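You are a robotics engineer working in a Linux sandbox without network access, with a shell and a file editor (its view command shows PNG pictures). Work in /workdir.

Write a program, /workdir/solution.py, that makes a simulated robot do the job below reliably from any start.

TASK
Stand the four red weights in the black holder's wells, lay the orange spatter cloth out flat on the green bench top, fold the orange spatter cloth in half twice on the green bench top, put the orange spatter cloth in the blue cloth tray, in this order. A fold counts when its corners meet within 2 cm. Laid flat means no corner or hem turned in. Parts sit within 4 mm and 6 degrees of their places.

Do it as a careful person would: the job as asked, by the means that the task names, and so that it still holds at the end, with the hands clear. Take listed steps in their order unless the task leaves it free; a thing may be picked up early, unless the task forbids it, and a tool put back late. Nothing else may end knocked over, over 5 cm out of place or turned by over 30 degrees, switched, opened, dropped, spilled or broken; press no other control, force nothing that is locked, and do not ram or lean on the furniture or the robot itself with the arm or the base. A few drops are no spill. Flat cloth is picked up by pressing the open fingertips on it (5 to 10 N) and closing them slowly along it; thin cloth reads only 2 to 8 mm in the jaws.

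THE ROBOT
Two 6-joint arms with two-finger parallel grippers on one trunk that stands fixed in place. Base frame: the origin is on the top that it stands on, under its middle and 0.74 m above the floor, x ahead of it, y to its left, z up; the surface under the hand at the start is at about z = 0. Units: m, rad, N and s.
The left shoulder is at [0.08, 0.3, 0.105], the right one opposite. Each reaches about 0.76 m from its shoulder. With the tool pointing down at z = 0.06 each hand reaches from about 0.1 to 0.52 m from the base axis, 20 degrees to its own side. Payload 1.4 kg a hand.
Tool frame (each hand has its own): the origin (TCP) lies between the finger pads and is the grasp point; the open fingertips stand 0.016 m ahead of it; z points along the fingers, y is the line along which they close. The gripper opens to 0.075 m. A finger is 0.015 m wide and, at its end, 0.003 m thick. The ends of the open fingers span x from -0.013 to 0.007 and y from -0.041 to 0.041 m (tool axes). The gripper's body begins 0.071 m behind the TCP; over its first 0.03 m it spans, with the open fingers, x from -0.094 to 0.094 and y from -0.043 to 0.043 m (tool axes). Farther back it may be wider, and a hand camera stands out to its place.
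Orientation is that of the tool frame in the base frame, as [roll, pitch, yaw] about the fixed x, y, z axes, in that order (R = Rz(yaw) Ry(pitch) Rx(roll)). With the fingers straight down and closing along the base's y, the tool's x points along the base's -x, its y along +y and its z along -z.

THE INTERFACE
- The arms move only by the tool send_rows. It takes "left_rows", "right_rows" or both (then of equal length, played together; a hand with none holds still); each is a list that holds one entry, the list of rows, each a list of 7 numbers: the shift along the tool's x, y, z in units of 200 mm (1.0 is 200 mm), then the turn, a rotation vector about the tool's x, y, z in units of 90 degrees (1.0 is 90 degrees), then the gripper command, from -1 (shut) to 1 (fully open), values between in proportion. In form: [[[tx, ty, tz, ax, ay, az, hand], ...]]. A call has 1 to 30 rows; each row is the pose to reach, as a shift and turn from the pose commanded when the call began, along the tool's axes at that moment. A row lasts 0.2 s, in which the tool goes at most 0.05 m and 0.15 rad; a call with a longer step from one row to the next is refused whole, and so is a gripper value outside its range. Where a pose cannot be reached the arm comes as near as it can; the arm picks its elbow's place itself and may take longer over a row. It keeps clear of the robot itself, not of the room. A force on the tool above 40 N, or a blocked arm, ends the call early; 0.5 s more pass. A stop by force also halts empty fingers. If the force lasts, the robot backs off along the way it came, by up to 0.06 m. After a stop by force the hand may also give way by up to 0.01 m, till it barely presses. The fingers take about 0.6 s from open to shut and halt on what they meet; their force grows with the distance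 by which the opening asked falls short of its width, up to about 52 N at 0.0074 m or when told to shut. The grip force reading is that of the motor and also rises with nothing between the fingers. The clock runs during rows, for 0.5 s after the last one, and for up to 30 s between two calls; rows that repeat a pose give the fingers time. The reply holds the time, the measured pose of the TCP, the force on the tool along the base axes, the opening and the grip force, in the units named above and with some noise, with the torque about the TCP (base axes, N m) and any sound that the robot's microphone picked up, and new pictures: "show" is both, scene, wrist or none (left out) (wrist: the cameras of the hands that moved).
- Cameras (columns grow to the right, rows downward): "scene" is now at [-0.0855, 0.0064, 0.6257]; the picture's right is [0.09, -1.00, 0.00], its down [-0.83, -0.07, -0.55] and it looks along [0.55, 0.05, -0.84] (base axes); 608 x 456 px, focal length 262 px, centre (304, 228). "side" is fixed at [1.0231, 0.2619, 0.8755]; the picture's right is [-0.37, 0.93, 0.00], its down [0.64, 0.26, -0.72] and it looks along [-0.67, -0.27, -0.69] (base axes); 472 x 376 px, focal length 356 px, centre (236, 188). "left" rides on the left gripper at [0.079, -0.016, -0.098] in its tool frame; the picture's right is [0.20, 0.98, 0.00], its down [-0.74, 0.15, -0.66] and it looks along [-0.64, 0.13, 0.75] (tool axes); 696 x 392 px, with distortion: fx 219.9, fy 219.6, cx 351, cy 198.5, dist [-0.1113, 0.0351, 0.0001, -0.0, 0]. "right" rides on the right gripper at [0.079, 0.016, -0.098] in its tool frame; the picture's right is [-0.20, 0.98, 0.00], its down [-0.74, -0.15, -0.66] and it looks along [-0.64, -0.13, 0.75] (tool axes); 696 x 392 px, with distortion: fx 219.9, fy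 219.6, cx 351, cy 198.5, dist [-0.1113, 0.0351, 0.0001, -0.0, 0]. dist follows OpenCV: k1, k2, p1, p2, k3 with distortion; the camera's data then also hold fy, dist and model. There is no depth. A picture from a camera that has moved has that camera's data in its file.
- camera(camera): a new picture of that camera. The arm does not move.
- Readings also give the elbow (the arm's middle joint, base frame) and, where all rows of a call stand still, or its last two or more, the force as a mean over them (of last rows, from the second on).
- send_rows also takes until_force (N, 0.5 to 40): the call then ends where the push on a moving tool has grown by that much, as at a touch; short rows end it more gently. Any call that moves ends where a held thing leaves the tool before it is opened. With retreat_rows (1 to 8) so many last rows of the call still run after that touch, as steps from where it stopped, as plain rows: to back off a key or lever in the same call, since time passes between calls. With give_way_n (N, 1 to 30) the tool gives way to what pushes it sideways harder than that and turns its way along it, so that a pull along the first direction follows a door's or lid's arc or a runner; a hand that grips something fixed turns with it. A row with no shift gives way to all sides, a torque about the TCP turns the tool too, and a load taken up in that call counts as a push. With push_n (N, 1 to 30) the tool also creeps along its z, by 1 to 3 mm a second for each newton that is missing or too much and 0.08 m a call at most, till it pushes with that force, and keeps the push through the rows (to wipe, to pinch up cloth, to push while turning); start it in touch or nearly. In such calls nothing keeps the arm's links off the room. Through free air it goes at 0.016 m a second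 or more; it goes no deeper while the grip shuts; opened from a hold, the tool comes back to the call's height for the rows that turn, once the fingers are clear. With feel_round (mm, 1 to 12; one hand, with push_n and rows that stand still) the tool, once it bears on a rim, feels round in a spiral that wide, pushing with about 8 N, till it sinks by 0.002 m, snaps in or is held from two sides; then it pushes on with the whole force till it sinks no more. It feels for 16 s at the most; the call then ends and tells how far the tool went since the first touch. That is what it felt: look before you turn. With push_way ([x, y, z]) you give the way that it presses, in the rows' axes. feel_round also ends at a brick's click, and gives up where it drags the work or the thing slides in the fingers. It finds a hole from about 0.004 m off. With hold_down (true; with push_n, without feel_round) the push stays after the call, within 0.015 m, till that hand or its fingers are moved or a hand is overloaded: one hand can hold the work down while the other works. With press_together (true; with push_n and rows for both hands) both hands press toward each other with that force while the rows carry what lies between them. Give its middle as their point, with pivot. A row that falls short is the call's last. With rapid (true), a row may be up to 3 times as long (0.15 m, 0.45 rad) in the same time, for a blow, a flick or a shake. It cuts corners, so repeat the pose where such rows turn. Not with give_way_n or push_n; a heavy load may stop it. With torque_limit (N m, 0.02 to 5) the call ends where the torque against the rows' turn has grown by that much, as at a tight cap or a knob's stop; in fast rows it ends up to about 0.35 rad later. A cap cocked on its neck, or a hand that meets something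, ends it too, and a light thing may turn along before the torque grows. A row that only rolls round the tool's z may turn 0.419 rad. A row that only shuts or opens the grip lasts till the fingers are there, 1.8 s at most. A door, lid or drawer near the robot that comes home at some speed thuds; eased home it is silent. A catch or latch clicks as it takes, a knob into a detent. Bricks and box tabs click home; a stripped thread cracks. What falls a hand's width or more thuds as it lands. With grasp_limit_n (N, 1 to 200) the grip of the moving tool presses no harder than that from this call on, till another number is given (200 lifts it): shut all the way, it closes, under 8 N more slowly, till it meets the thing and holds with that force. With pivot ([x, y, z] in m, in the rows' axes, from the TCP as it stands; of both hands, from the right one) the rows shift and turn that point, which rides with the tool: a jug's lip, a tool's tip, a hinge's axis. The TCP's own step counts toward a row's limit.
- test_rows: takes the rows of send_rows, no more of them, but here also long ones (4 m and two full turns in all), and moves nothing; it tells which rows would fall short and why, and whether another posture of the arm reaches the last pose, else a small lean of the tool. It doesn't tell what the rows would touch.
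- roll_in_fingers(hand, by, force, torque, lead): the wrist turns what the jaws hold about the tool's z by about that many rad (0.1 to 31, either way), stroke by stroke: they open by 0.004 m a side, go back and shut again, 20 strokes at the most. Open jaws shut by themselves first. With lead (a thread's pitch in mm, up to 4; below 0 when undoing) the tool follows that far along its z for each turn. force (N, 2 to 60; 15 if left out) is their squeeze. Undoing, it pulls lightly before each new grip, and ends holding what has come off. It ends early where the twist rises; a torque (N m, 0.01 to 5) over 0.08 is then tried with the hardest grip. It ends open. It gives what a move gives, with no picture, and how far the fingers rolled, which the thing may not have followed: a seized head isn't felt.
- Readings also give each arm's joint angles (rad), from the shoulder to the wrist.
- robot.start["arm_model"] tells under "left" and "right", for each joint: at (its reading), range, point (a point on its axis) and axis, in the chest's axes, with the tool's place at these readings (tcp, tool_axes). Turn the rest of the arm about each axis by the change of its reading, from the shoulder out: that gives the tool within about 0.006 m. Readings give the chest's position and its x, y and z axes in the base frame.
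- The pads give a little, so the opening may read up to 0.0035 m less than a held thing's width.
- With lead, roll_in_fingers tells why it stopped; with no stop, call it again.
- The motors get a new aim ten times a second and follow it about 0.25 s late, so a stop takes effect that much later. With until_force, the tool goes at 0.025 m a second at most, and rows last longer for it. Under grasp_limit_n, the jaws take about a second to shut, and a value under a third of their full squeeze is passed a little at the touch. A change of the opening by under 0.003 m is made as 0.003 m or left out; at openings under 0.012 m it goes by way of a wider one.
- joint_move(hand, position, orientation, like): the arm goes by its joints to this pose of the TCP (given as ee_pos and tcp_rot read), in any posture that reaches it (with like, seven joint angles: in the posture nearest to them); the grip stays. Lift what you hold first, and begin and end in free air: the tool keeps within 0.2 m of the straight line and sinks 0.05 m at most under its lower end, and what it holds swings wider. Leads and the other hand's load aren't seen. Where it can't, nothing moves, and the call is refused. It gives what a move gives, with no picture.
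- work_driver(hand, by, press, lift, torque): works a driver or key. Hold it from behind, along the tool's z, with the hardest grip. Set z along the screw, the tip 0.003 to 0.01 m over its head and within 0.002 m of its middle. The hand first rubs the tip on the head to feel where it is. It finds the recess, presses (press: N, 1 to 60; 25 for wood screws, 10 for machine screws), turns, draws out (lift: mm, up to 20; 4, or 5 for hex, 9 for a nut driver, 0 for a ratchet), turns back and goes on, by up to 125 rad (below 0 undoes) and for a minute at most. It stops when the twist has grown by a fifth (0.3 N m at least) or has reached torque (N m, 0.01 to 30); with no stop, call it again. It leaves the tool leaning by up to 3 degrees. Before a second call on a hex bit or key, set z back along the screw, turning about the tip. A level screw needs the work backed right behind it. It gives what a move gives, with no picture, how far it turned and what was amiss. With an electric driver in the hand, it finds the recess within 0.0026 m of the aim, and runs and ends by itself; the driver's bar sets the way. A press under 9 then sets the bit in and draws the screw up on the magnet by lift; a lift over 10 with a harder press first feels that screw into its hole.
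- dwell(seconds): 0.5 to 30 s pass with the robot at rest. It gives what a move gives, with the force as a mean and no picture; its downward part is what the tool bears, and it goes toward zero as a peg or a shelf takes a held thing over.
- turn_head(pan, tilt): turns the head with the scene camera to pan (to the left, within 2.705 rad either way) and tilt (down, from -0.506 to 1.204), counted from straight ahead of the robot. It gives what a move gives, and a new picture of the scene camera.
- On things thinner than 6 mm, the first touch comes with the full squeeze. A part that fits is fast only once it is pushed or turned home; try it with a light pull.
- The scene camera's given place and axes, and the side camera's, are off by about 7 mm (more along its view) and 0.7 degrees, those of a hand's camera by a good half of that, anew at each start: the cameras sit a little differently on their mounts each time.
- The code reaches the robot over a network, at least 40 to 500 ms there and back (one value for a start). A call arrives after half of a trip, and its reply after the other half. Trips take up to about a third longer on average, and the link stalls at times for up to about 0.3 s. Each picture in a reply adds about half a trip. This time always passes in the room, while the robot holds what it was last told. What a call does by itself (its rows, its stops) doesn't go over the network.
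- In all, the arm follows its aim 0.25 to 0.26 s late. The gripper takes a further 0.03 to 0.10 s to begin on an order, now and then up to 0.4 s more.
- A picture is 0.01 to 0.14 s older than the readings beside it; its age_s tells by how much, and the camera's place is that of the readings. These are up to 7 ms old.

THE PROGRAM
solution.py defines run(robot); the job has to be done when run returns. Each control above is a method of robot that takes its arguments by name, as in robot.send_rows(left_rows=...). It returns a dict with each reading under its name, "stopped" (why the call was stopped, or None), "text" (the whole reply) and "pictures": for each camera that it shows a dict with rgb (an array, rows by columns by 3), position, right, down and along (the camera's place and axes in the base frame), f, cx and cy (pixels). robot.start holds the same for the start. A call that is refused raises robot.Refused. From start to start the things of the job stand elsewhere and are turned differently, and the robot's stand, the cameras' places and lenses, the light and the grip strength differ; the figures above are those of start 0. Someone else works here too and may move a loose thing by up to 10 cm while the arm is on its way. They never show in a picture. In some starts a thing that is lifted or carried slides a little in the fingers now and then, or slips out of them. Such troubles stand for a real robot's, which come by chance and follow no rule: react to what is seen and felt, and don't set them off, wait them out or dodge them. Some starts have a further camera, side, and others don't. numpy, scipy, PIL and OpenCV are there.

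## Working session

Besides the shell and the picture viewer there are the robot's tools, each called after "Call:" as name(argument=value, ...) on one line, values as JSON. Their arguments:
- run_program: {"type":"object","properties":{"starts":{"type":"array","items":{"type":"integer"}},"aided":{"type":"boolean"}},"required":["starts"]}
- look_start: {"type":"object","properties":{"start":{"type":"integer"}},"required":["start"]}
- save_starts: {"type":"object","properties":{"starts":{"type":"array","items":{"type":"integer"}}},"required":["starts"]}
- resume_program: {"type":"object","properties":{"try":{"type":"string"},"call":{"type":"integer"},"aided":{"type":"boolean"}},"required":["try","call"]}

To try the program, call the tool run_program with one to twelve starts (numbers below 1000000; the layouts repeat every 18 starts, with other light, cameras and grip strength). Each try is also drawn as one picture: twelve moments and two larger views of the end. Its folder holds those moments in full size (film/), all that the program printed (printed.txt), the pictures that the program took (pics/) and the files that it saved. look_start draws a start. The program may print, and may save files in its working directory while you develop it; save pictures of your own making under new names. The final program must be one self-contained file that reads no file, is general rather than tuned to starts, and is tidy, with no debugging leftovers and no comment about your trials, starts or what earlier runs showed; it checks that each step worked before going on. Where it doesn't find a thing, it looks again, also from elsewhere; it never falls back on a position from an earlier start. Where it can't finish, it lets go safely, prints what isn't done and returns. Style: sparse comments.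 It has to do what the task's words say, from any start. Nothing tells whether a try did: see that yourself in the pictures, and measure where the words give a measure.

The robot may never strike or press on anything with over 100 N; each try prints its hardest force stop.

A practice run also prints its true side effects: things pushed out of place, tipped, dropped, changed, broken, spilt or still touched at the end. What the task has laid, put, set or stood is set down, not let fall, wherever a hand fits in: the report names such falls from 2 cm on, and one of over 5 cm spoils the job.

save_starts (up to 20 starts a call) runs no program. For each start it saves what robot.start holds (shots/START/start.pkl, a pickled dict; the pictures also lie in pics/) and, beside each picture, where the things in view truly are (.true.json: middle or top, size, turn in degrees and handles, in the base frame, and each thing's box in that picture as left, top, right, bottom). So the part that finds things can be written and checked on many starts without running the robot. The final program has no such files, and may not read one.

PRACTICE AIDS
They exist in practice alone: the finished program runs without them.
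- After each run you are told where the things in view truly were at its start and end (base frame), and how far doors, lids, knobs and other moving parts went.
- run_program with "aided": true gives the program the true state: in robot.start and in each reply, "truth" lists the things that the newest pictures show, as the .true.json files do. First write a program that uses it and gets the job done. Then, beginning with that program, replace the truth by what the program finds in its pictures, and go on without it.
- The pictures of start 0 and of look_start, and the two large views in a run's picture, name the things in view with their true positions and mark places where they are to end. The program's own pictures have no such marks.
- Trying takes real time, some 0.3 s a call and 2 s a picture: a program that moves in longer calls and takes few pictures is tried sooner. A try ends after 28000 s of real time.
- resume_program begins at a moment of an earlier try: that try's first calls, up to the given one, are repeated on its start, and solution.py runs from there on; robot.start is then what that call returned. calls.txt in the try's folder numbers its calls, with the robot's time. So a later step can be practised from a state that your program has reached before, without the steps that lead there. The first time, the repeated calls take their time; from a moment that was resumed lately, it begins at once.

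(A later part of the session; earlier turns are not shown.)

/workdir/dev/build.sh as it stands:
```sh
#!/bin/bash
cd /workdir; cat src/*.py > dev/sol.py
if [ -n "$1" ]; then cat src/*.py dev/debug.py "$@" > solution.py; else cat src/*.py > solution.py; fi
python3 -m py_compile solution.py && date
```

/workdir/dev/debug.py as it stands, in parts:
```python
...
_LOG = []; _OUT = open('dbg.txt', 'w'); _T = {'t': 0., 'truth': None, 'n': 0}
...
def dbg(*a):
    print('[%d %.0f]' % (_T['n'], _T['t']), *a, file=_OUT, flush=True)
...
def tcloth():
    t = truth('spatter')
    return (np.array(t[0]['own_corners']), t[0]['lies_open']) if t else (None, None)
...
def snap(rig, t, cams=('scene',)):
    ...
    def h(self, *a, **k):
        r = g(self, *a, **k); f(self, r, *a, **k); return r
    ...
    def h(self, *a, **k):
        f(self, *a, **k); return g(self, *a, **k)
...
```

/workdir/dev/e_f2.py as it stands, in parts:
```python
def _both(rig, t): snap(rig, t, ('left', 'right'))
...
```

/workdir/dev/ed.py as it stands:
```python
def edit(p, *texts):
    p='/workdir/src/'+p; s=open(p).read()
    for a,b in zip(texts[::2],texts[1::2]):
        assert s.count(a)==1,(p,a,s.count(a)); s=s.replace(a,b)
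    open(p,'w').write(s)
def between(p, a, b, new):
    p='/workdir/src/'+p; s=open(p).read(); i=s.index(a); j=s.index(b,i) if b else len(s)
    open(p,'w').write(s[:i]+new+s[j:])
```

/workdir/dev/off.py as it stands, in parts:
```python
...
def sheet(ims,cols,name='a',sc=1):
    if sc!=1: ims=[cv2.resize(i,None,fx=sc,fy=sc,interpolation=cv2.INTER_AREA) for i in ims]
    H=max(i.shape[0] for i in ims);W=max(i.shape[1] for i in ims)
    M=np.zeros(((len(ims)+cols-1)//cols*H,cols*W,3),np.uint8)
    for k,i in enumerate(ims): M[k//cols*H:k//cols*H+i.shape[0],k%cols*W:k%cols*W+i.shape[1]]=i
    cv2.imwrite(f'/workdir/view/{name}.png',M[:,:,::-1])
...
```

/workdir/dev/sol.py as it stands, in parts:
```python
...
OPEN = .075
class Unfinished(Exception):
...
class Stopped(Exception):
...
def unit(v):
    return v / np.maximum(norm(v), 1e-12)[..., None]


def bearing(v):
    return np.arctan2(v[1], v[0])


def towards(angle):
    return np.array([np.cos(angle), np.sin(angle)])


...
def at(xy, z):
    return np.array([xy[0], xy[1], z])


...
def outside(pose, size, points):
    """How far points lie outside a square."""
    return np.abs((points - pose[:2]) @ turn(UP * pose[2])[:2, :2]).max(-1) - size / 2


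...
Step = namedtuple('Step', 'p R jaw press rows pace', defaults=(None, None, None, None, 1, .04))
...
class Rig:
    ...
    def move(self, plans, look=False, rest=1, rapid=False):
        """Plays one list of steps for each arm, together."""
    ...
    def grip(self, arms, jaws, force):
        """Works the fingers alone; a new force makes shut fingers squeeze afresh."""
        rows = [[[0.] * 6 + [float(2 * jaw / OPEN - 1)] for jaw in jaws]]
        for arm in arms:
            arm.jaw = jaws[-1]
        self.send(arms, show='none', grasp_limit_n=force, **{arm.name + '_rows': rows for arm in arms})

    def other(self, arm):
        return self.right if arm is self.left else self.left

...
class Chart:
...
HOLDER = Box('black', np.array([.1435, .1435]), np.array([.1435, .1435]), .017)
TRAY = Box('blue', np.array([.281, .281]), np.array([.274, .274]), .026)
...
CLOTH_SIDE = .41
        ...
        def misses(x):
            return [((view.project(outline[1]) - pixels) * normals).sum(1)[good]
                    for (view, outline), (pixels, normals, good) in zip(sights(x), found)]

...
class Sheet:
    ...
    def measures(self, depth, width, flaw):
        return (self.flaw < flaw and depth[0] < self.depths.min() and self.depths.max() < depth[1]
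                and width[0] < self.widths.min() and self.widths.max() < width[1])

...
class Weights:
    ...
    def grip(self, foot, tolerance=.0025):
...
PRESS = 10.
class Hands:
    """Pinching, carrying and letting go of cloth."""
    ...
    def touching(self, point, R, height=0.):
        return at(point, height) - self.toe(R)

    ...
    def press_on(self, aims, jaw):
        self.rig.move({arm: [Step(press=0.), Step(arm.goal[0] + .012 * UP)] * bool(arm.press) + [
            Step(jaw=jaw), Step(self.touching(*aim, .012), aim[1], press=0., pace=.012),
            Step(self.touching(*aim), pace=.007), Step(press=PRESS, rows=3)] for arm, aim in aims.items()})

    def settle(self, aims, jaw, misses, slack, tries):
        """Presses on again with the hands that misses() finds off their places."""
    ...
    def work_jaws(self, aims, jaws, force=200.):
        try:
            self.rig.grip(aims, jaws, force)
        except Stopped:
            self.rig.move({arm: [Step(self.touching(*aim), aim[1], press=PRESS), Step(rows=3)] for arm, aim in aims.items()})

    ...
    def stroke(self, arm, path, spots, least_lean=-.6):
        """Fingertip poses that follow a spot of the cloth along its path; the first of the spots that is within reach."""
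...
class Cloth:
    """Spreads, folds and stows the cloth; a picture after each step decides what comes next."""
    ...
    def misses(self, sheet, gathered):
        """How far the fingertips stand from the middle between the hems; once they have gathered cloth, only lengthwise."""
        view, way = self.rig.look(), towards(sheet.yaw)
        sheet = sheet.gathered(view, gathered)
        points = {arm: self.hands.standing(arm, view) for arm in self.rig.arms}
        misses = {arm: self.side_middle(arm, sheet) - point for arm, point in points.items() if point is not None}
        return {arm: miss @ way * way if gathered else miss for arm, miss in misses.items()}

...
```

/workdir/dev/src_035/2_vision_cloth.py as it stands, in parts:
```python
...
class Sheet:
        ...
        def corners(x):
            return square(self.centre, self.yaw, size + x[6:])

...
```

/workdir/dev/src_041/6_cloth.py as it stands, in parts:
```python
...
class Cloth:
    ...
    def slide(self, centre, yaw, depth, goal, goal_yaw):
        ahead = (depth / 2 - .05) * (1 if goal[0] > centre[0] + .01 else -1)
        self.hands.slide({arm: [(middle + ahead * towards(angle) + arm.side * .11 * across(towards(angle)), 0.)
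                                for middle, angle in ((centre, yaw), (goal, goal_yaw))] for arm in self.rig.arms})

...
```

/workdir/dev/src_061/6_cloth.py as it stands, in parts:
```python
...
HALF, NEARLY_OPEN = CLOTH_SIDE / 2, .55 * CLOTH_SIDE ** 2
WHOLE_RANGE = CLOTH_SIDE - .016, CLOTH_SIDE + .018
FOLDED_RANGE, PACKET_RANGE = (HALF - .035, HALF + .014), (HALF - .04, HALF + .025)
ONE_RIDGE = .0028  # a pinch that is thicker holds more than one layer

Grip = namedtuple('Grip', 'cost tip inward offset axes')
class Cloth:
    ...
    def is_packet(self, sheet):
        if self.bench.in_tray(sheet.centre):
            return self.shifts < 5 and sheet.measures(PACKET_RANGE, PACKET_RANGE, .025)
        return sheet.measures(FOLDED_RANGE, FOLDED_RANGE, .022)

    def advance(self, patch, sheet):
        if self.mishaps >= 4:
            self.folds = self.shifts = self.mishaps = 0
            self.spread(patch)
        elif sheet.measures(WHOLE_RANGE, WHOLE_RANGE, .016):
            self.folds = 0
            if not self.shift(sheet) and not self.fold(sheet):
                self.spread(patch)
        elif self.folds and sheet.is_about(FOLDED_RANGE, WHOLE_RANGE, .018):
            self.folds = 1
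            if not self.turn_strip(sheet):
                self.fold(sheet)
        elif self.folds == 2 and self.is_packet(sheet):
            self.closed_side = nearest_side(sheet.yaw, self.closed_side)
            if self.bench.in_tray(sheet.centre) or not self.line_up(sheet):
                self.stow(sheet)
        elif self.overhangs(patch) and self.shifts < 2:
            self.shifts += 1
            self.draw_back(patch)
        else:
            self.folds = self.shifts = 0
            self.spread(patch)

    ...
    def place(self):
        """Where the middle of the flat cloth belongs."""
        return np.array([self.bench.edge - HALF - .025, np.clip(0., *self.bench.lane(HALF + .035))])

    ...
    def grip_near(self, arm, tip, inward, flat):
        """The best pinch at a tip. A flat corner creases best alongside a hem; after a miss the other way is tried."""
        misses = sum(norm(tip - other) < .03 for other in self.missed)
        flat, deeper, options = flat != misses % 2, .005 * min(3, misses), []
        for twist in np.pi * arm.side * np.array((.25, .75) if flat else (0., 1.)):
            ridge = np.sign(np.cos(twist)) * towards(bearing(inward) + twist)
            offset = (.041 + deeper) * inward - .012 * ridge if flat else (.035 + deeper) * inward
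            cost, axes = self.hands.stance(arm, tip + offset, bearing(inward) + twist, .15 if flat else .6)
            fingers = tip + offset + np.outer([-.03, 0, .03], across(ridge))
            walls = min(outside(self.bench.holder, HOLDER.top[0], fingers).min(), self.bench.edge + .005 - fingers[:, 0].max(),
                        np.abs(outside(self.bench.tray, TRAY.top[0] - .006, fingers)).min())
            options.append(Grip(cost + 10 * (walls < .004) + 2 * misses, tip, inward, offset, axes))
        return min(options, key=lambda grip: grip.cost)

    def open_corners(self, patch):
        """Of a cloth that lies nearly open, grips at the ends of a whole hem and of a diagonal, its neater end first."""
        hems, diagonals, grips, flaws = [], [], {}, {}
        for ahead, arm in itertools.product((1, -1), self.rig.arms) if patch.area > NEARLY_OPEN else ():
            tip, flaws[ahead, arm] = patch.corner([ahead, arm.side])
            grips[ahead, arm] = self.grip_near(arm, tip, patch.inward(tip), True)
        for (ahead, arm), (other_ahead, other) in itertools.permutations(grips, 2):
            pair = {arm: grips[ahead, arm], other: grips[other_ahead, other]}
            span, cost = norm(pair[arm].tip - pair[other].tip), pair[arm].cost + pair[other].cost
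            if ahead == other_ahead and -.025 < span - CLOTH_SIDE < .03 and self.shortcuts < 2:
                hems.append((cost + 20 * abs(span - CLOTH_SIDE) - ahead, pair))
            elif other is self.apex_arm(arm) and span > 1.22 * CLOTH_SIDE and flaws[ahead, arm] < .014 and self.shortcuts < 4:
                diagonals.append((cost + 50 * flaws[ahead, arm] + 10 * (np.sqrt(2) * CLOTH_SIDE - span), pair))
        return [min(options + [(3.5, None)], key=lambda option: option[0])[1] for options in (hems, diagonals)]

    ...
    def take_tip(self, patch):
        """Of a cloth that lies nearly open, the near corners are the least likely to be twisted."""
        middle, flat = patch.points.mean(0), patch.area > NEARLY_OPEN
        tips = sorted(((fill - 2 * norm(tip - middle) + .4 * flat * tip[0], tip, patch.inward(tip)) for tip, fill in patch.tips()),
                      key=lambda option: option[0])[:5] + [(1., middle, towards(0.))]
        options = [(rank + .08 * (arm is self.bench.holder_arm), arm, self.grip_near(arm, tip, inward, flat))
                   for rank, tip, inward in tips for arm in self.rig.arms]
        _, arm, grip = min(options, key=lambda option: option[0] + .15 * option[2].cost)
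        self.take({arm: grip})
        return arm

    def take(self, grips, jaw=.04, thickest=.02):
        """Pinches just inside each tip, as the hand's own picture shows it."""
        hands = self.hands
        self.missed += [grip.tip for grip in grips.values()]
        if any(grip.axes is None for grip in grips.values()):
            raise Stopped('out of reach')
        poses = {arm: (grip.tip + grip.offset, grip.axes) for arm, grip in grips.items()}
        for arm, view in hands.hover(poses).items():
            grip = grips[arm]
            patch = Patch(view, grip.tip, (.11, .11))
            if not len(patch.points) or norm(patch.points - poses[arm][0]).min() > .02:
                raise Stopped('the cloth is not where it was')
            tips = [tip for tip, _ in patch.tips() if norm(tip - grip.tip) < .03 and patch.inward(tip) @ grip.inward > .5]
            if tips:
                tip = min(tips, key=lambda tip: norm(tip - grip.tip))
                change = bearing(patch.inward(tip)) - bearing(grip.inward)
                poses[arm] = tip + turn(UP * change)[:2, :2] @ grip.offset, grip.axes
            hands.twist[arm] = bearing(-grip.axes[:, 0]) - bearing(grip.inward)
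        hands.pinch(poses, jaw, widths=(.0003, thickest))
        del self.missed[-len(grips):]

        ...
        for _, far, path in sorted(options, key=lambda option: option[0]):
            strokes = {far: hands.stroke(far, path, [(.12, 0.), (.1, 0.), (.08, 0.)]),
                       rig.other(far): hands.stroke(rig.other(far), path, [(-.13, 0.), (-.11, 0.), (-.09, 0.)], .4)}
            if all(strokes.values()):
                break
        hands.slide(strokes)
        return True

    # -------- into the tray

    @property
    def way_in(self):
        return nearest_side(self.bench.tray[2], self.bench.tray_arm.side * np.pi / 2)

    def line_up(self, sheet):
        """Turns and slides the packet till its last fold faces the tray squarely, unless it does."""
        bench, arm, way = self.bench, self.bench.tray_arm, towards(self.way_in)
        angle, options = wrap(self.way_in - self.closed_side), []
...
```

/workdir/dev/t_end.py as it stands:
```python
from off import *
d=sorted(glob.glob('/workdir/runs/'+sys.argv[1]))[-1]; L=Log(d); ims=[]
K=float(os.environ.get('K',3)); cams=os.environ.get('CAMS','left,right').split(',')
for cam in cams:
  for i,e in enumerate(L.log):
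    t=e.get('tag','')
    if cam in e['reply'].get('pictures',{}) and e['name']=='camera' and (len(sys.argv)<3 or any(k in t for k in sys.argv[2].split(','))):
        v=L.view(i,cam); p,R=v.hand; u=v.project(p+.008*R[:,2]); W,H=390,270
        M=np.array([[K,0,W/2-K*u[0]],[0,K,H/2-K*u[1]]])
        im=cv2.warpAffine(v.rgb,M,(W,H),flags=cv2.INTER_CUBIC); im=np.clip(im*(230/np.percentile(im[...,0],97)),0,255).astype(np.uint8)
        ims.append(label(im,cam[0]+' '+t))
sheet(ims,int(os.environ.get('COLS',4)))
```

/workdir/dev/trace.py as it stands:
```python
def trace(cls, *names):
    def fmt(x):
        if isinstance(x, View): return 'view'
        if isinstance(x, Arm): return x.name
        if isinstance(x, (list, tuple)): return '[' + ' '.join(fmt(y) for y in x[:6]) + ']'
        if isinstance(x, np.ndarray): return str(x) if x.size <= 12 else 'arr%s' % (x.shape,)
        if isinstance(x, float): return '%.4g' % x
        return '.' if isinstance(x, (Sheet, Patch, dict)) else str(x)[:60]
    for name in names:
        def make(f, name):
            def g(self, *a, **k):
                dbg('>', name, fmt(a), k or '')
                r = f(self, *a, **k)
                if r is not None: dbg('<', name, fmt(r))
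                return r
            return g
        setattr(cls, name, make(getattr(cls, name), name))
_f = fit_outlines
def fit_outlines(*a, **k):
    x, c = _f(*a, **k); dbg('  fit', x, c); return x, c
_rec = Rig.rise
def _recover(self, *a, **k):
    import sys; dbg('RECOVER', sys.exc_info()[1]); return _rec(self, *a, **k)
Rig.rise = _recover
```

View /workdir/view/a.png

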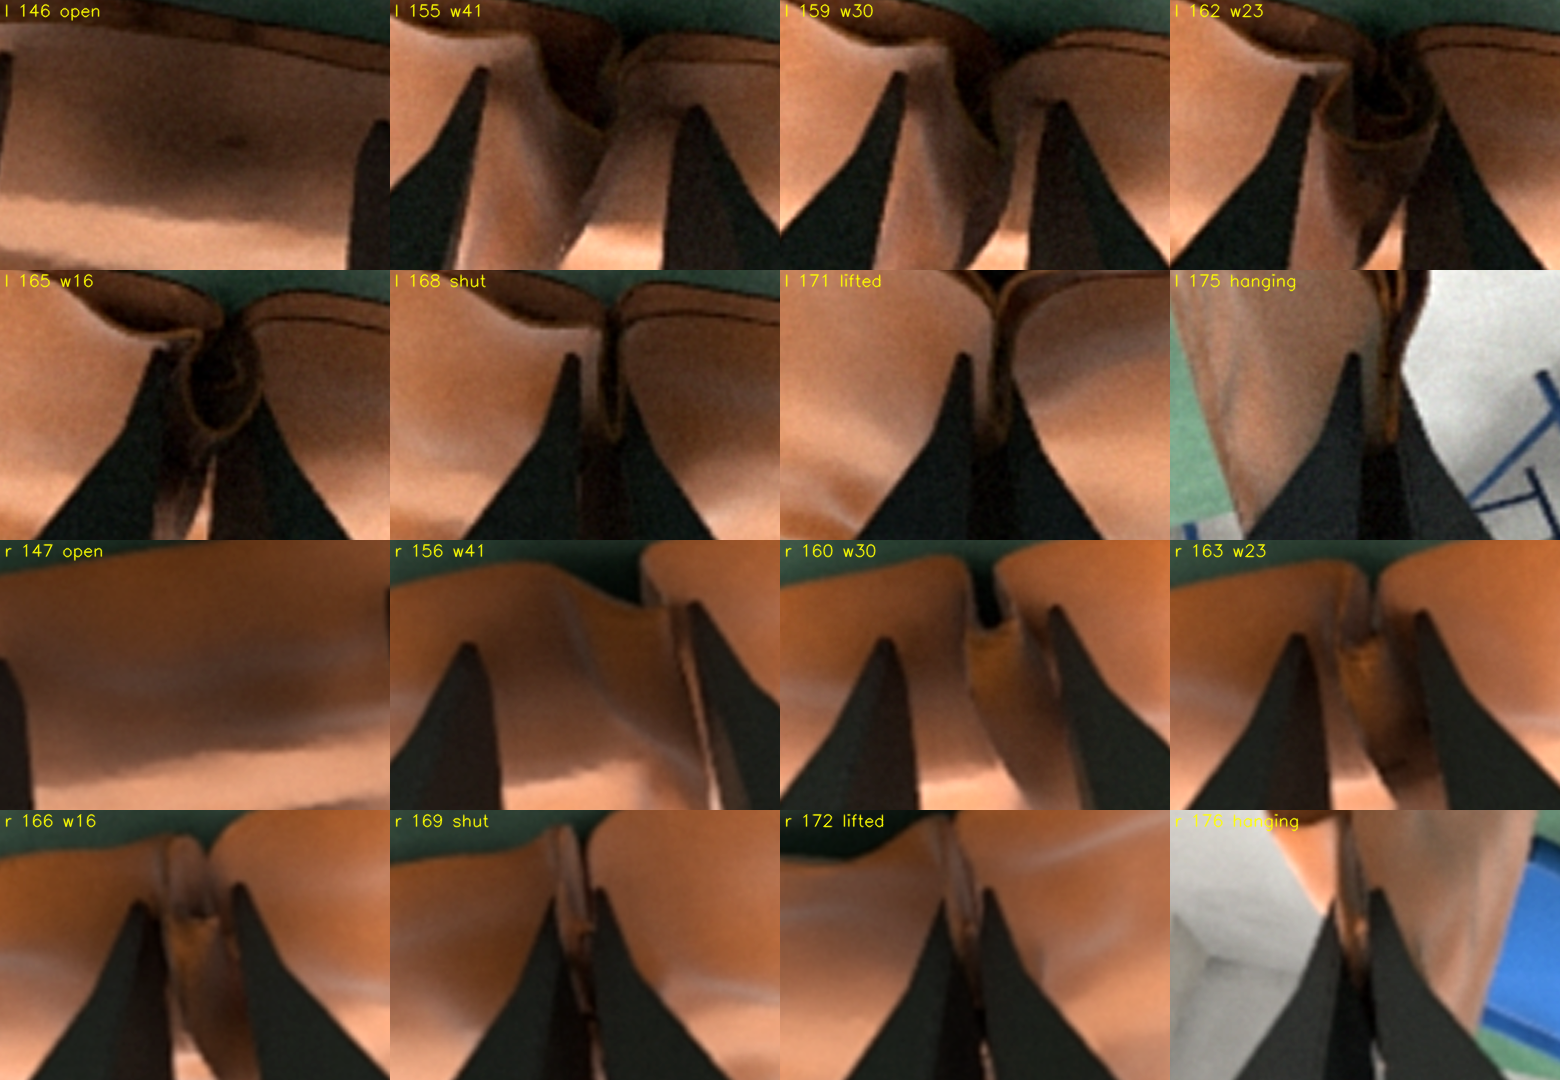

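```bash
cd /workdir/dev; cat > r.py <<'E'
OFFSET = 0.
def RECIPE(h, aims, misses):
    jaw = OPEN
    h.press_on(aims, jaw)
    h.settle(aims, jaw, lambda: misses(0.), .002, 3)
    opening = .55 * jaw
    h.work_jaws(aims, np.linspace(jaw, opening, 6)[1:])
    h.settle(aims, opening, lambda: misses(jaw - opening), .0015, 3)
    h.work_jaws(aims, np.arange(.016, opening - .003, .007)[::-1])
    _both(h.rig, 'w16')
    h.work_jaws(aims, [0., 0.], 15.)
E
cat > go.sh <<'E'
#!/bin/bash
cd /workdir/dev; python3 resume.py 061_start170 134 dev/trace.py dev/e_all.py dev/e_f2.py dev/r.py
E
chmod +x go.sh; ./go.sh; grep -n "MISSES\|true " ../runs/061_start170/dbg.txt | awk -F'[][ ]' '$2>134 && $2<160' | cut -c1-170
```

```text
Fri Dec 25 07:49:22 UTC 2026
206:[138 387]    true misses [[0.575, 0.165, 0.003], [0.569, 0.164, 0.005], [0.16, 0.157, 0.003], [0.162, 0.16, 0.001]]
209:[138 387]    MISSES 0.000 {'left': [3.0, -0.3], 'right': [-5.2, -3.2]}
212:[140 390]    true misses [[0.574, 0.165, 0.003], [0.569, 0.163, 0.005], [0.16, 0.157, 0.003], [0.162, 0.16, 0.001]]
215:[140 390]    MISSES 0.000 {'left': [2.7, -3.3], 'right': [-1.8, -0.2]}
217:[142 393]    true misses [[0.574, 0.165, 0.003], [0.569, 0.163, 0.005], [0.16, 0.157, 0.003], [0.162, 0.16, 0.001]]
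220:[142 393]    MISSES 0.000 {'left': [-0.9, 0.7], 'right': [-1.7, 2.7]}
221:[144 397]    true misses [[0.556, 0.166, 0.003], [0.551, 0.164, 0.005], [0.176, 0.157, 0.002], [0.178, 0.159, 0.001]]
224:[144 397]    MISSES 0.034 {'left': [-3.2, -0.0], 'right': [-4.1, -0.1]}
227:[146 400]    true misses [[0.556, 0.165, 0.003], [0.551, 0.164, 0.005], [0.176, 0.157, 0.002], [0.177, 0.159, 0.001]]
230:[146 400]    MISSES 0.034 {'left': [0.4, 0.0], 'right': [2.1, 0.0]}
232:[148 403]    true misses [[0.556, 0.165, 0.003], [0.551, 0.164, 0.005], [0.176, 0.157, 0.002], [0.177, 0.159, 0.001]]
235:[148 403]    MISSES 0.034 {'left': [0.4, 0.0], 'right': [3.2, 0.0]}
240:[154 415]    true pinched [[0.552, 0.159, 0.004], [0.542, 0.16, 0.006], [0.193, 0.156, 0.002], [0.186, 0.152, 0.001]] 0.44
242:[156 418]    true hanging [[0.424, 0.153, 0.06], [0.422, 0.159, 0.08], [0.421, 0.162, 0.077], [0.422, 0.147, 0.059]] 0.05
```

Call:
resume_program(try="061_start170", call=134, aided=true)

```text
start 170: the program ran to its end; ended at 411 s after 27 calls; force stops 0; side effects: spatter cloth is still touched; picture: runs/063_start170/film.png
truly, at the start (base frame, m): red cloth weight middle [0.511, -0.265, 0.023], turned -124.0 degrees; red cloth weight middle [0.497, -0.357, 0.023], turned 36.0 degrees; red cloth weight middle [0.529, -0.193, 0.023], turned -121.0 degrees; red cloth weight middle [0.393, -0.461, 0.023], turned 165.0 degrees; orange spatter cloth middle [0.367, 0.081, 0.022], its own corners [[0.417, -0.04, 0.001], [0.457, 0.091, 0.012], [0.239, 0.158, 0.001], [0.388, -0.015, 0.017]], 19% lying open; green bench top top [0.235, 0.05, 0.0], turned 90.0 degrees; cloth tray top [0.377, 0.435, 0.004], turned 60.0 degrees; blue cloth tray middle [0.377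, 0.435, 0.015], turned 60.0 degrees
truly, at the end (base frame, m): red cloth weight middle [0.347, -0.348, 0.028], turned -134.0 degrees; red cloth weight middle [0.272, -0.347, 0.028], turned 25.0 degrees; red cloth weight middle [0.346, -0.274, 0.028], turned -128.0 degrees; red cloth weight middle [0.273, -0.274, 0.028], turned -162.0 degrees; orange spatter cloth middle [0.422, 0.065, 0.177], its own corners [[0.432, 0.159, 0.078], [0.433, 0.156, 0.089], [0.426, 0.171, 0.085], [0.434, 0.167, 0.079]], 5% lying open; green bench top top [0.235, 0.05, 0.0], turned 90.0 degrees; cloth tray top [0.377, 0.435, 0.004], turned 60.0 degrees; blue cloth tray middle [0.377, 0.435, 0.015], turned 60.0 degrees
hang z [-5.  6.  2. -4.] y [-4. -7.  8.  4.] mean 0.08275 [0.0042, 0.0042]
enough
```

```bash
cd /workdir/dev; python3 t_end.py '063*'; grep -n "MISSES\|WIDTHS\|true " ../runs/063_start170/dbg.txt | cut -c1-170
```

```text
1:[135 0]    true resumed [[0.575, 0.165, 0.003], [0.569, 0.164, 0.005], [0.16, 0.158, 0.003], [0.162, 0.16, 0.001]]
19:[140 388]    true misses [[0.575, 0.165, 0.003], [0.569, 0.164, 0.005], [0.16, 0.157, 0.003], [0.161, 0.159, 0.001]]
22:[140 388]    MISSES 0.000 {'left': [3.7, -3.7], 'right': [-4.0, -4.2]}
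25:[142 391]    true misses [[0.574, 0.165, 0.003], [0.569, 0.163, 0.005], [0.16, 0.157, 0.003], [0.161, 0.159, 0.001]]
28:[142 391]    MISSES 0.000 {'left': [1.2, -0.6], 'right': [-0.8, -1.0]}
29:[144 394]    true misses [[0.555, 0.169, 0.003], [0.55, 0.167, 0.005], [0.172, 0.154, 0.002], [0.174, 0.156, 0.001]]
32:[144 394]    MISSES 0.034 {'left': [-0.9, -0.0], 'right': [-2.3, -0.0]}
34:[146 396]    true misses [[0.555, 0.169, 0.003], [0.55, 0.167, 0.005], [0.172, 0.154, 0.002], [0.174, 0.156, 0.001]]
37:[146 396]    MISSES 0.034 {'left': [-0.9, -0.0], 'right': [0.7, 0.0]}
38:[149 400]    true w16 [[0.545, 0.17, 0.003], [0.54, 0.169, 0.005], [0.19, 0.158, 0.002], [0.192, 0.16, 0.001]] 0.43
39:[152 403]    true shut [[0.546, 0.168, 0.003], [0.541, 0.167, 0.005], [0.192, 0.158, 0.002], [0.193, 0.16, 0.001]] 0.43
40:[152 403]    WIDTHS [0.0045, 0.0042]
41:[155 405]    true lifted [[0.542, 0.163, 0.003], [0.537, 0.162, 0.005], [0.195, 0.162, 0.002], [0.196, 0.163, 0.001]] 0.43
42:[155 405]    WIDTHS [0.0042, 0.0042]
44:[161 410]    true hanging [[0.431, 0.159, 0.078], [0.432, 0.156, 0.089], [0.425, 0.171, 0.085], [0.433, 0.167, 0.079]] 0.05
45:[161 410]    WIDTHS [0.0042, 0.0042]
```

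```bash
cd /workdir/dev; cat > r.py <<'E'
OFFSET = 0.
Hands.holds = staticmethod(lambda arm: True)
def RECIPE(h, aims, misses):
    jaw = OPEN
    h.press_on(aims, jaw)
    h.settle(aims, jaw, lambda: misses(0.), .003, 1)
    opening = .55 * jaw
    h.work_jaws(aims, np.linspace(jaw, opening, 6)[1:])
    h.settle(aims, opening, lambda: misses(jaw - opening), .002, 1)
    h.work_jaws(aims, np.arange(.016, opening - .003, .007)[::-1])
    for w in .0125, .009, .0055:
        h.work_jaws(aims, [w]); snap(h.rig, 'w%d' % (1000 * w), ('left',)); dbg('   WIDTHS', [a.width for a in aims], [_LOG[-2]['reply'][a.name + '_grip_force'] for a in aims])
def _rep(self, t):
    snap(self.rig, t, ('left', 'scene'))
    c, o = tcloth(); print(t, 'z', np.round(1000 * (c[:, 2])), 'y', np.round(1000 * (c[:, 1] - c[:, 1].mean())), [a.width for a in self.rig.arms], [_LOG[-3]['reply'][a.name + '_grip_force'] for a in self.rig.arms])
def _hung(self, span, y):
    rig = self.rig
    rig.move({a: [Step(rows=3)] for a in rig.arms}); _rep(self, 'hanging')
    rig.grip(rig.arms, [.0025] * 2, 200.); _rep(self, 'to2.5')
    rig.grip(rig.arms, [0.] * 2, 15.); _rep(self, 'shut15')
    rig.grip(rig.arms, [0.] * 2, 200.); _rep(self, 'shut200')
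    rig.grip(rig.arms, [0.] * 10, 200.); _rep(self, 'later')
    raise Unfinished('enough')
Cloth.lay_fold = _hung
E
./go.sh
```

```text
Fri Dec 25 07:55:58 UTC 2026
```

Call:
resume_program(try="061_start170", call=134, aided=true)

```text
start 170: the program ran to its end; ended at 421 s after 38 calls; force stops 0; side effects: spatter cloth is still touched; picture: runs/064_start170/film.png
truly, at the start (base frame, m): red cloth weight middle [0.511, -0.265, 0.023], turned -124.0 degrees; red cloth weight middle [0.497, -0.357, 0.023], turned 36.0 degrees; red cloth weight middle [0.529, -0.193, 0.023], turned -121.0 degrees; red cloth weight middle [0.393, -0.461, 0.023], turned 165.0 degrees; orange spatter cloth middle [0.367, 0.081, 0.022], its own corners [[0.417, -0.04, 0.001], [0.457, 0.091, 0.012], [0.239, 0.158, 0.001], [0.388, -0.015, 0.017]], 19% lying open; green bench top top [0.235, 0.05, 0.0], turned 90.0 degrees; cloth tray top [0.377, 0.435, 0.004], turned 60.0 degrees; blue cloth tray middle [0.377, 0.435, 0.015], turned 60.0 degrees
truly, at the end (base frame, m): red cloth weight middle [0.347, -0.348, 0.028], turned -134.0 degrees; red cloth weight middle [0.272, -0.347, 0.028], turned 25.0 degrees; red cloth weight middle [0.346, -0.274, 0.028], turned -128.0 degrees; red cloth weight middle [0.273, -0.274, 0.028], turned -162.0 degrees; orange spatter cloth middle [0.423, 0.062, 0.169], its own corners [[0.433, 0.154, 0.061], [0.429, 0.161, 0.083], [0.428, 0.166, 0.08], [0.431, 0.151, 0.061]], 5% lying open; green bench top top [0.235, 0.05, 0.0], turned 90.0 degrees; cloth tray top [0.377, 0.435, 0.004], turned 60.0 degrees; blue cloth tray middle [0.377, 0.435, 0.015], turned 60.0 degrees
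hanging z [61. 81. 78. 60.] y [-2.  4.  6. -7.] [0.0057, 0.0054] [0.3, 2.7]
to2.5 z [61. 83. 79. 60.] y [-4.  4.  8. -8.] [0.0039, 0.0042] [12.3, 19.1]
shut15 z [61. 83. 79. 60.] y [-4.  4.  8. -8.] [0.0039, 0.0045] [12.9, 15.2]
shut200 z [61. 83. 79. 60.] y [-4.  3.  7. -7.] [0.0033, 0.0036] [49.8, 49.9]
later z [61. 83. 80. 61.] y [-4.  3.  8. -7.] [0.0033, 0.0036] [49.8, 49.8]
enough
```

```bash
cd /workdir/dev; CAMS=left K=4 python3 t_end.py '064*'; grep -n "MISSES\|WIDTHS\|true " ../runs/064_start170/dbg.txt | cut -c1-170; tail -1 ../runs/064_start170/dbg.txt
```

```text
1:[135 0]    true resumed [[0.575, 0.165, 0.003], [0.569, 0.164, 0.005], [0.16, 0.158, 0.003], [0.162, 0.16, 0.001]]
19:[140 388]    true misses [[0.575, 0.165, 0.003], [0.569, 0.164, 0.005], [0.16, 0.157, 0.003], [0.161, 0.16, 0.001]]
22:[140 388]    MISSES 0.000 {'left': [1.6, -3.6], 'right': [-5.0, -3.3]}
24:[143 393]    true misses [[0.556, 0.168, 0.003], [0.551, 0.166, 0.005], [0.175, 0.156, 0.002], [0.177, 0.158, 0.001]]
27:[143 393]    MISSES 0.034 {'left': [0.8, 0.0], 'right': [0.3, 0.0]}
30:[147 400]    true w12 [[0.561, 0.156, 0.004], [0.55, 0.157, 0.006], [0.192, 0.155, 0.002], [0.188, 0.154, 0.001]] 0.44
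31:[147 400]    WIDTHS [0.0111, 0.0108] [2.2, 2.3]
32:[149 402]    true w9 [[0.562, 0.156, 0.003], [0.55, 0.158, 0.006], [0.194, 0.156, 0.002], [0.186, 0.153, 0.001]] 0.44
33:[149 402]    WIDTHS [0.0078, 0.0084] [3.9, 0.1]
34:[151 404]    true w5 [[0.561, 0.157, 0.003], [0.547, 0.158, 0.006], [0.193, 0.155, 0.002], [0.185, 0.151, 0.001]] 0.44
35:[151 404]    WIDTHS [0.0057, 0.0054] [0.1, 2.3]
36:[153 404]    true shut [[0.561, 0.157, 0.003], [0.547, 0.158, 0.006], [0.193, 0.155, 0.002], [0.185, 0.151, 0.001]] 0.44
37:[153 404]    WIDTHS [0.0057, 0.0054]
38:[156 406]    true lifted [[0.552, 0.158, 0.004], [0.539, 0.159, 0.006], [0.191, 0.153, 0.002], [0.183, 0.15, 0.001]] 0.44
39:[156 406]    WIDTHS [0.0057, 0.0054]
41:[160 411]    true hanging [[0.434, 0.154, 0.061], [0.43, 0.16, 0.081], [0.429, 0.162, 0.078], [0.431, 0.149, 0.06]] 0.05
42:[163 414]    true to2.5 [[0.434, 0.155, 0.061], [0.43, 0.162, 0.083], [0.429, 0.166, 0.079], [0.431, 0.151, 0.06]] 0.05
43:[166 415]    true shut15 [[0.434, 0.155, 0.061], [0.429, 0.162, 0.083], [0.428, 0.166, 0.079], [0.431, 0.151, 0.06]] 0.05
44:[169 417]    true shut200 [[0.433, 0.154, 0.061], [0.429, 0.161, 0.083], [0.428, 0.165, 0.079], [0.431, 0.151, 0.06]] 0.05
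45:[172 420]    true later [[0.434, 0.154, 0.061], [0.429, 0.161, 0.083], [0.428, 0.166, 0.08], [0.431, 0.151, 0.061]] 0.05
[172 420] real 229
```

View /workdir/view/a.png

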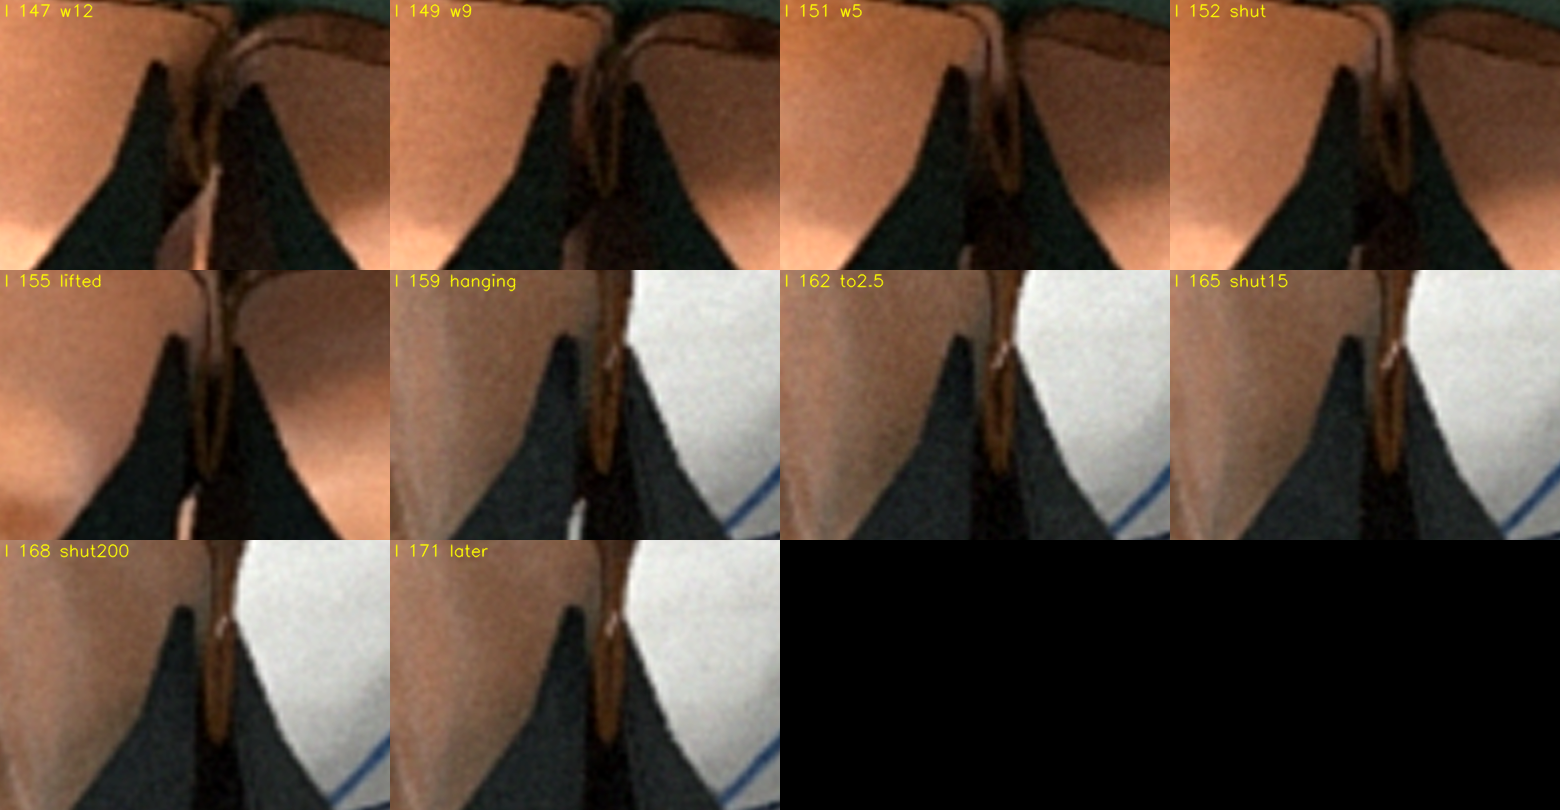

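```bash
cd /workdir/dev; cat > /tmp/p.py <<'E'
from ed import *
edit('6_cloth.py',
"""FOLDED_RANGE, PACKET_RANGE = (HALF - .035, HALF + .014), (HALF - .04, HALF + .025)
""",
"""FOLDED_RANGE, PACKET_RANGE = (HALF - .035, HALF + .014), (HALF - .065, HALF + .025)
PLEATED_RANGE = CLOTH_SIDE - .18, CLOTH_SIDE + .018
""",
"""            return self.shifts < 5 and sheet.measures(PACKET_RANGE, PACKET_RANGE, .025)
""",
"""            narrowed = np.r_[sheet.depths, sheet.widths] < HALF - .04
            return self.shifts < 5 and narrowed.sum() < 2 and sheet.measures(PACKET_RANGE, PACKET_RANGE, .025)
""",
"""        elif self.folds == 2 and self.is_packet(sheet):
""",
"""        elif self.folds == 1 and self.shifts < 3 and sheet.measures(PLEATED_RANGE, PACKET_RANGE, .03):
            self.shifts += 1
            self.smooth(sheet)
        elif self.folds == 2 and self.is_packet(sheet):
""",
"""    # -------- into the tray
""",
"""    def smooth(self, sheet):
        \"\"\"Draws the ends of a pleated strip apart until the fingertips slip on it.\"\"\"
        hands, ends = self.hands, np.array([sheet.corners[1:3].mean(0), sheet.corners[[0, 3]].mean(0)])
        middle = np.array([self.place[0], sheet.centre[1]])
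        far_path, near_path = (np.array([at(end, sheet.yaw), at(middle + way * (HALF + .018) * towards(sheet.yaw), sheet.yaw)])
                               for end, way in zip(ends, (1, -1)))
        for far in sorted(self.rig.arms, key=lambda arm: -arm.side * middle[1]):
            near = self.rig.other(far)
            strokes = {far: hands.stroke(far, far_path, [(-inset, 0.) for inset in (.06, .075, .09)]),
                       near: hands.stroke(near, near_path, [(inset, 0.) for inset in (.05, .065, .08)], .4)}
            if all(strokes.values()):
                break
        hands.slide(strokes)

    # -------- into the tray
""",
"""            walls = min(outside(self.bench.holder, HOLDER.top[0], fingers).min(), self.bench.edge + .005 - fingers[:, 0].max(),
                        np.abs(outside(self.bench.tray, TRAY.top[0] - .006, fingers)).min())
            options.append(Grip(cost + 10 * (walls < .004) + 2 * misses, tip, inward, offset, axes))
        return min(options, key=lambda grip: grip.cost)
""",
"""            walls = min(outside(self.bench.holder, HOLDER.top[0], fingers).min(), self.bench.edge + .005 - fingers[:, 0].max())
            barred = axes is None or self.on_rim(tip + offset, axes, .014)
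            options.append(Grip(np.inf if barred else cost + 10 * (walls < .004) + 2 * misses, tip, inward, offset, axes))
        return min(options, key=lambda grip: grip.cost)

    def on_rim(self, point, axes, margin):
        \"\"\"Whether a pinch might take hold of the tray as well.\"\"\"
        fingers = point + np.outer(np.linspace(-.025, .025, 6), unit(axes[:2, 1]))
        return np.abs(outside(self.bench.tray, TRAY.top[0] - .006, fingers)).min() < margin
""",
"""        if any(grip.axes is None for grip in grips.values()):
""",
"""        if any(grip.cost == np.inf for grip in grips.values()):
""",
"""            hands.twist[arm] = bearing(-grip.axes[:, 0]) - bearing(grip.inward)
""",
"""            if self.on_rim(*poses[arm], .008):
                raise Stopped('the tray is in the way')
            hands.twist[arm] = bearing(-grip.axes[:, 0]) - bearing(grip.inward)
""",
"""                      key=lambda option: option[0])[:5] + [(1., middle, towards(0.))]
""",
"""                      key=lambda option: option[0])[:5]
        tips += [(1., point, unit(middle - point)) for point in patch.rim[::len(patch.rim) // 4]]
""",
"""        for ahead, arm in itertools.product((1, -1), self.rig.arms) if patch.area > NEARLY_OPEN else ():
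""",
"""        for ahead, arm in itertools.product((1, -1), self.rig.arms) if patch.area > NEARLY_OPEN and self.shortcuts < 2 else ():
""",
""" < .03 and self.shortcuts < 2:""", """ < .03:""",
""" < .014 and self.shortcuts < 4:""", """ < .014:""",
)
E
PYTHONPATH=. python3 /tmp/p.py
cat > e_exp.py <<'E'
_pinch0 = Hands.pinch
_V = dict(k=None, name=None)
VARIANTS = [('base', 10, None, 'slow', 15.), ('fast10', 10, None, 'fast', 200.), ('fast20', 20, None, 'fast', 200.),
            ('slow20', 20, None, 'slow', 45.), ('g44', 15, .054, 'fast', 200.), ('g53', 15, .072, 'fast', 200.)]
def _xpinch(self, grips, jaw, forces=(40., 45.), widths=(.0003, .02), misses=None):
    if not (misses and jaw == OPEN): return _pinch0(self, grips, jaw, forces, widths, misses)
    rig, aims = self.rig, dict(grips)
    _V['k'] = (int(rig.left.error[0] * 1e7) if _V['k'] is None else _V['k'] + 1) % len(VARIANTS)
    if 'FIRST' in globals() and _V['name'] is None: _V['k'] = FIRST
    name, press, wider, speed, force = VARIANTS[_V['k']]; _V['name'] = name
    dbg('   VARIANT', name); snap(rig, 'before', ())
    self.press_on(aims, jaw)
    self.settle(aims, jaw, lambda: misses(0.), .002, 2)
    opening = .041
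    self.work_jaws(aims, np.linspace(jaw, opening, 6)[1:])
    gathered = jaw - opening
    if wider:
        opening = wider
        aims.update({arm: (aims[arm][0] + miss, aims[arm][1]) for arm, miss in misses(gathered).items()})
        self.press_on(aims, opening)
    self.settle(aims, opening, lambda: misses(gathered), .0015, 2)
    if press != PRESS: rig.move({arm: [Step(press=press, rows=2)] for arm in aims}, rest=0)
    if speed == 'slow':
        self.work_jaws(aims, np.arange(.016, opening - .003, .007)[::-1]); self.work_jaws(aims, [0., 0.], force)
    else:
        self.work_jaws(aims, [*np.arange(.026, opening - .003, .007)[::-1], 0., 0.], force)
    snap(rig, 'shut ' + name, ('left', 'right', 'scene')); dbg('   WIDTHS', [a.width for a in grips])
    rig.move({arm: [Step(press=0.), Step(self.touching(*aim, .07), pace=.015)] for arm, aim in aims.items()})
    snap(rig, 'tent ' + name, ('scene',)); dbg('   WIDTHS', [a.width for a in grips])
    rig.move({arm: [Step(self.touching(*aim, .012), pace=.02), Step(jaw=.03, rows=2), Step(self.touching(*aim, .08))] for arm, aim in aims.items()}, rest=0)
    _V['trials'] = _V.get('trials', 0) + 1
    if _V['trials'] > globals().get('TRIALS', 99): raise Unfinished('enough')
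    raise _Again()
class _Again(Exception): pass
Hands.pinch = _xpinch
_fold0 = Cloth.fold
def _fold(self, sheet):
    try: return _fold0(self, sheet)
    except _Again: return True
Cloth.fold = _fold
trace(Cloth, 'smooth')
LIMIT = 200
E
cat > r.py <<'E'
FIRST = 4; TRIALS = 1
def _stop(self, *a): raise Unfinished('enough')
Cloth.spread = _stop
E
python3 resume.py 061_start170 134 dev/trace.py dev/e_all.py dev/e_exp.py dev/r.py
```

```text
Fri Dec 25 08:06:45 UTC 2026
```

Call:
resume_program(try="061_start170", call=134, aided=true)

```text
start 170: the program ran to its end; ended at 485 s after 46 calls; force stops 0; side effects: none; picture: runs/065_start170/film.png
truly, at the start (base frame, m): red cloth weight middle [0.511, -0.265, 0.023], turned -124.0 degrees; red cloth weight middle [0.497, -0.357, 0.023], turned 36.0 degrees; red cloth weight middle [0.529, -0.193, 0.023], turned -121.0 degrees; red cloth weight middle [0.393, -0.461, 0.023], turned 165.0 degrees; orange spatter cloth middle [0.367, 0.081, 0.022], its own corners [[0.417, -0.04, 0.001], [0.457, 0.091, 0.012], [0.239, 0.158, 0.001], [0.388, -0.015, 0.017]], 19% lying open; green bench top top [0.235, 0.05, 0.0], turned 90.0 degrees; cloth tray top [0.377, 0.435, 0.004], turned 60.0 degrees; blue cloth tray middle [0.377, 0.435, 0.015], turned 60.0 degrees
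truly, at the end (base frame, m): red cloth weight middle [0.347, -0.348, 0.028], turned -134.0 degrees; red cloth weight middle [0.272, -0.347, 0.028], turned 25.0 degrees; red cloth weight middle [0.346, -0.274, 0.028], turned -128.0 degrees; red cloth weight middle [0.273, -0.274, 0.028], turned -162.0 degrees; orange spatter cloth middle [0.363, 0.067, 0.005], its own corners [[0.519, 0.173, 0.003], [0.514, 0.171, 0.005], [0.221, 0.172, 0.002], [0.224, 0.173, 0.001]], 38% lying open; green bench top top [0.235, 0.05, 0.0], turned 90.0 degrees; cloth tray top [0.377, 0.435, 0.004], turned 60.0 degrees; blue cloth tray middle [0.377, 0.435, 0.015], turned 60.0 degrees
enough
```

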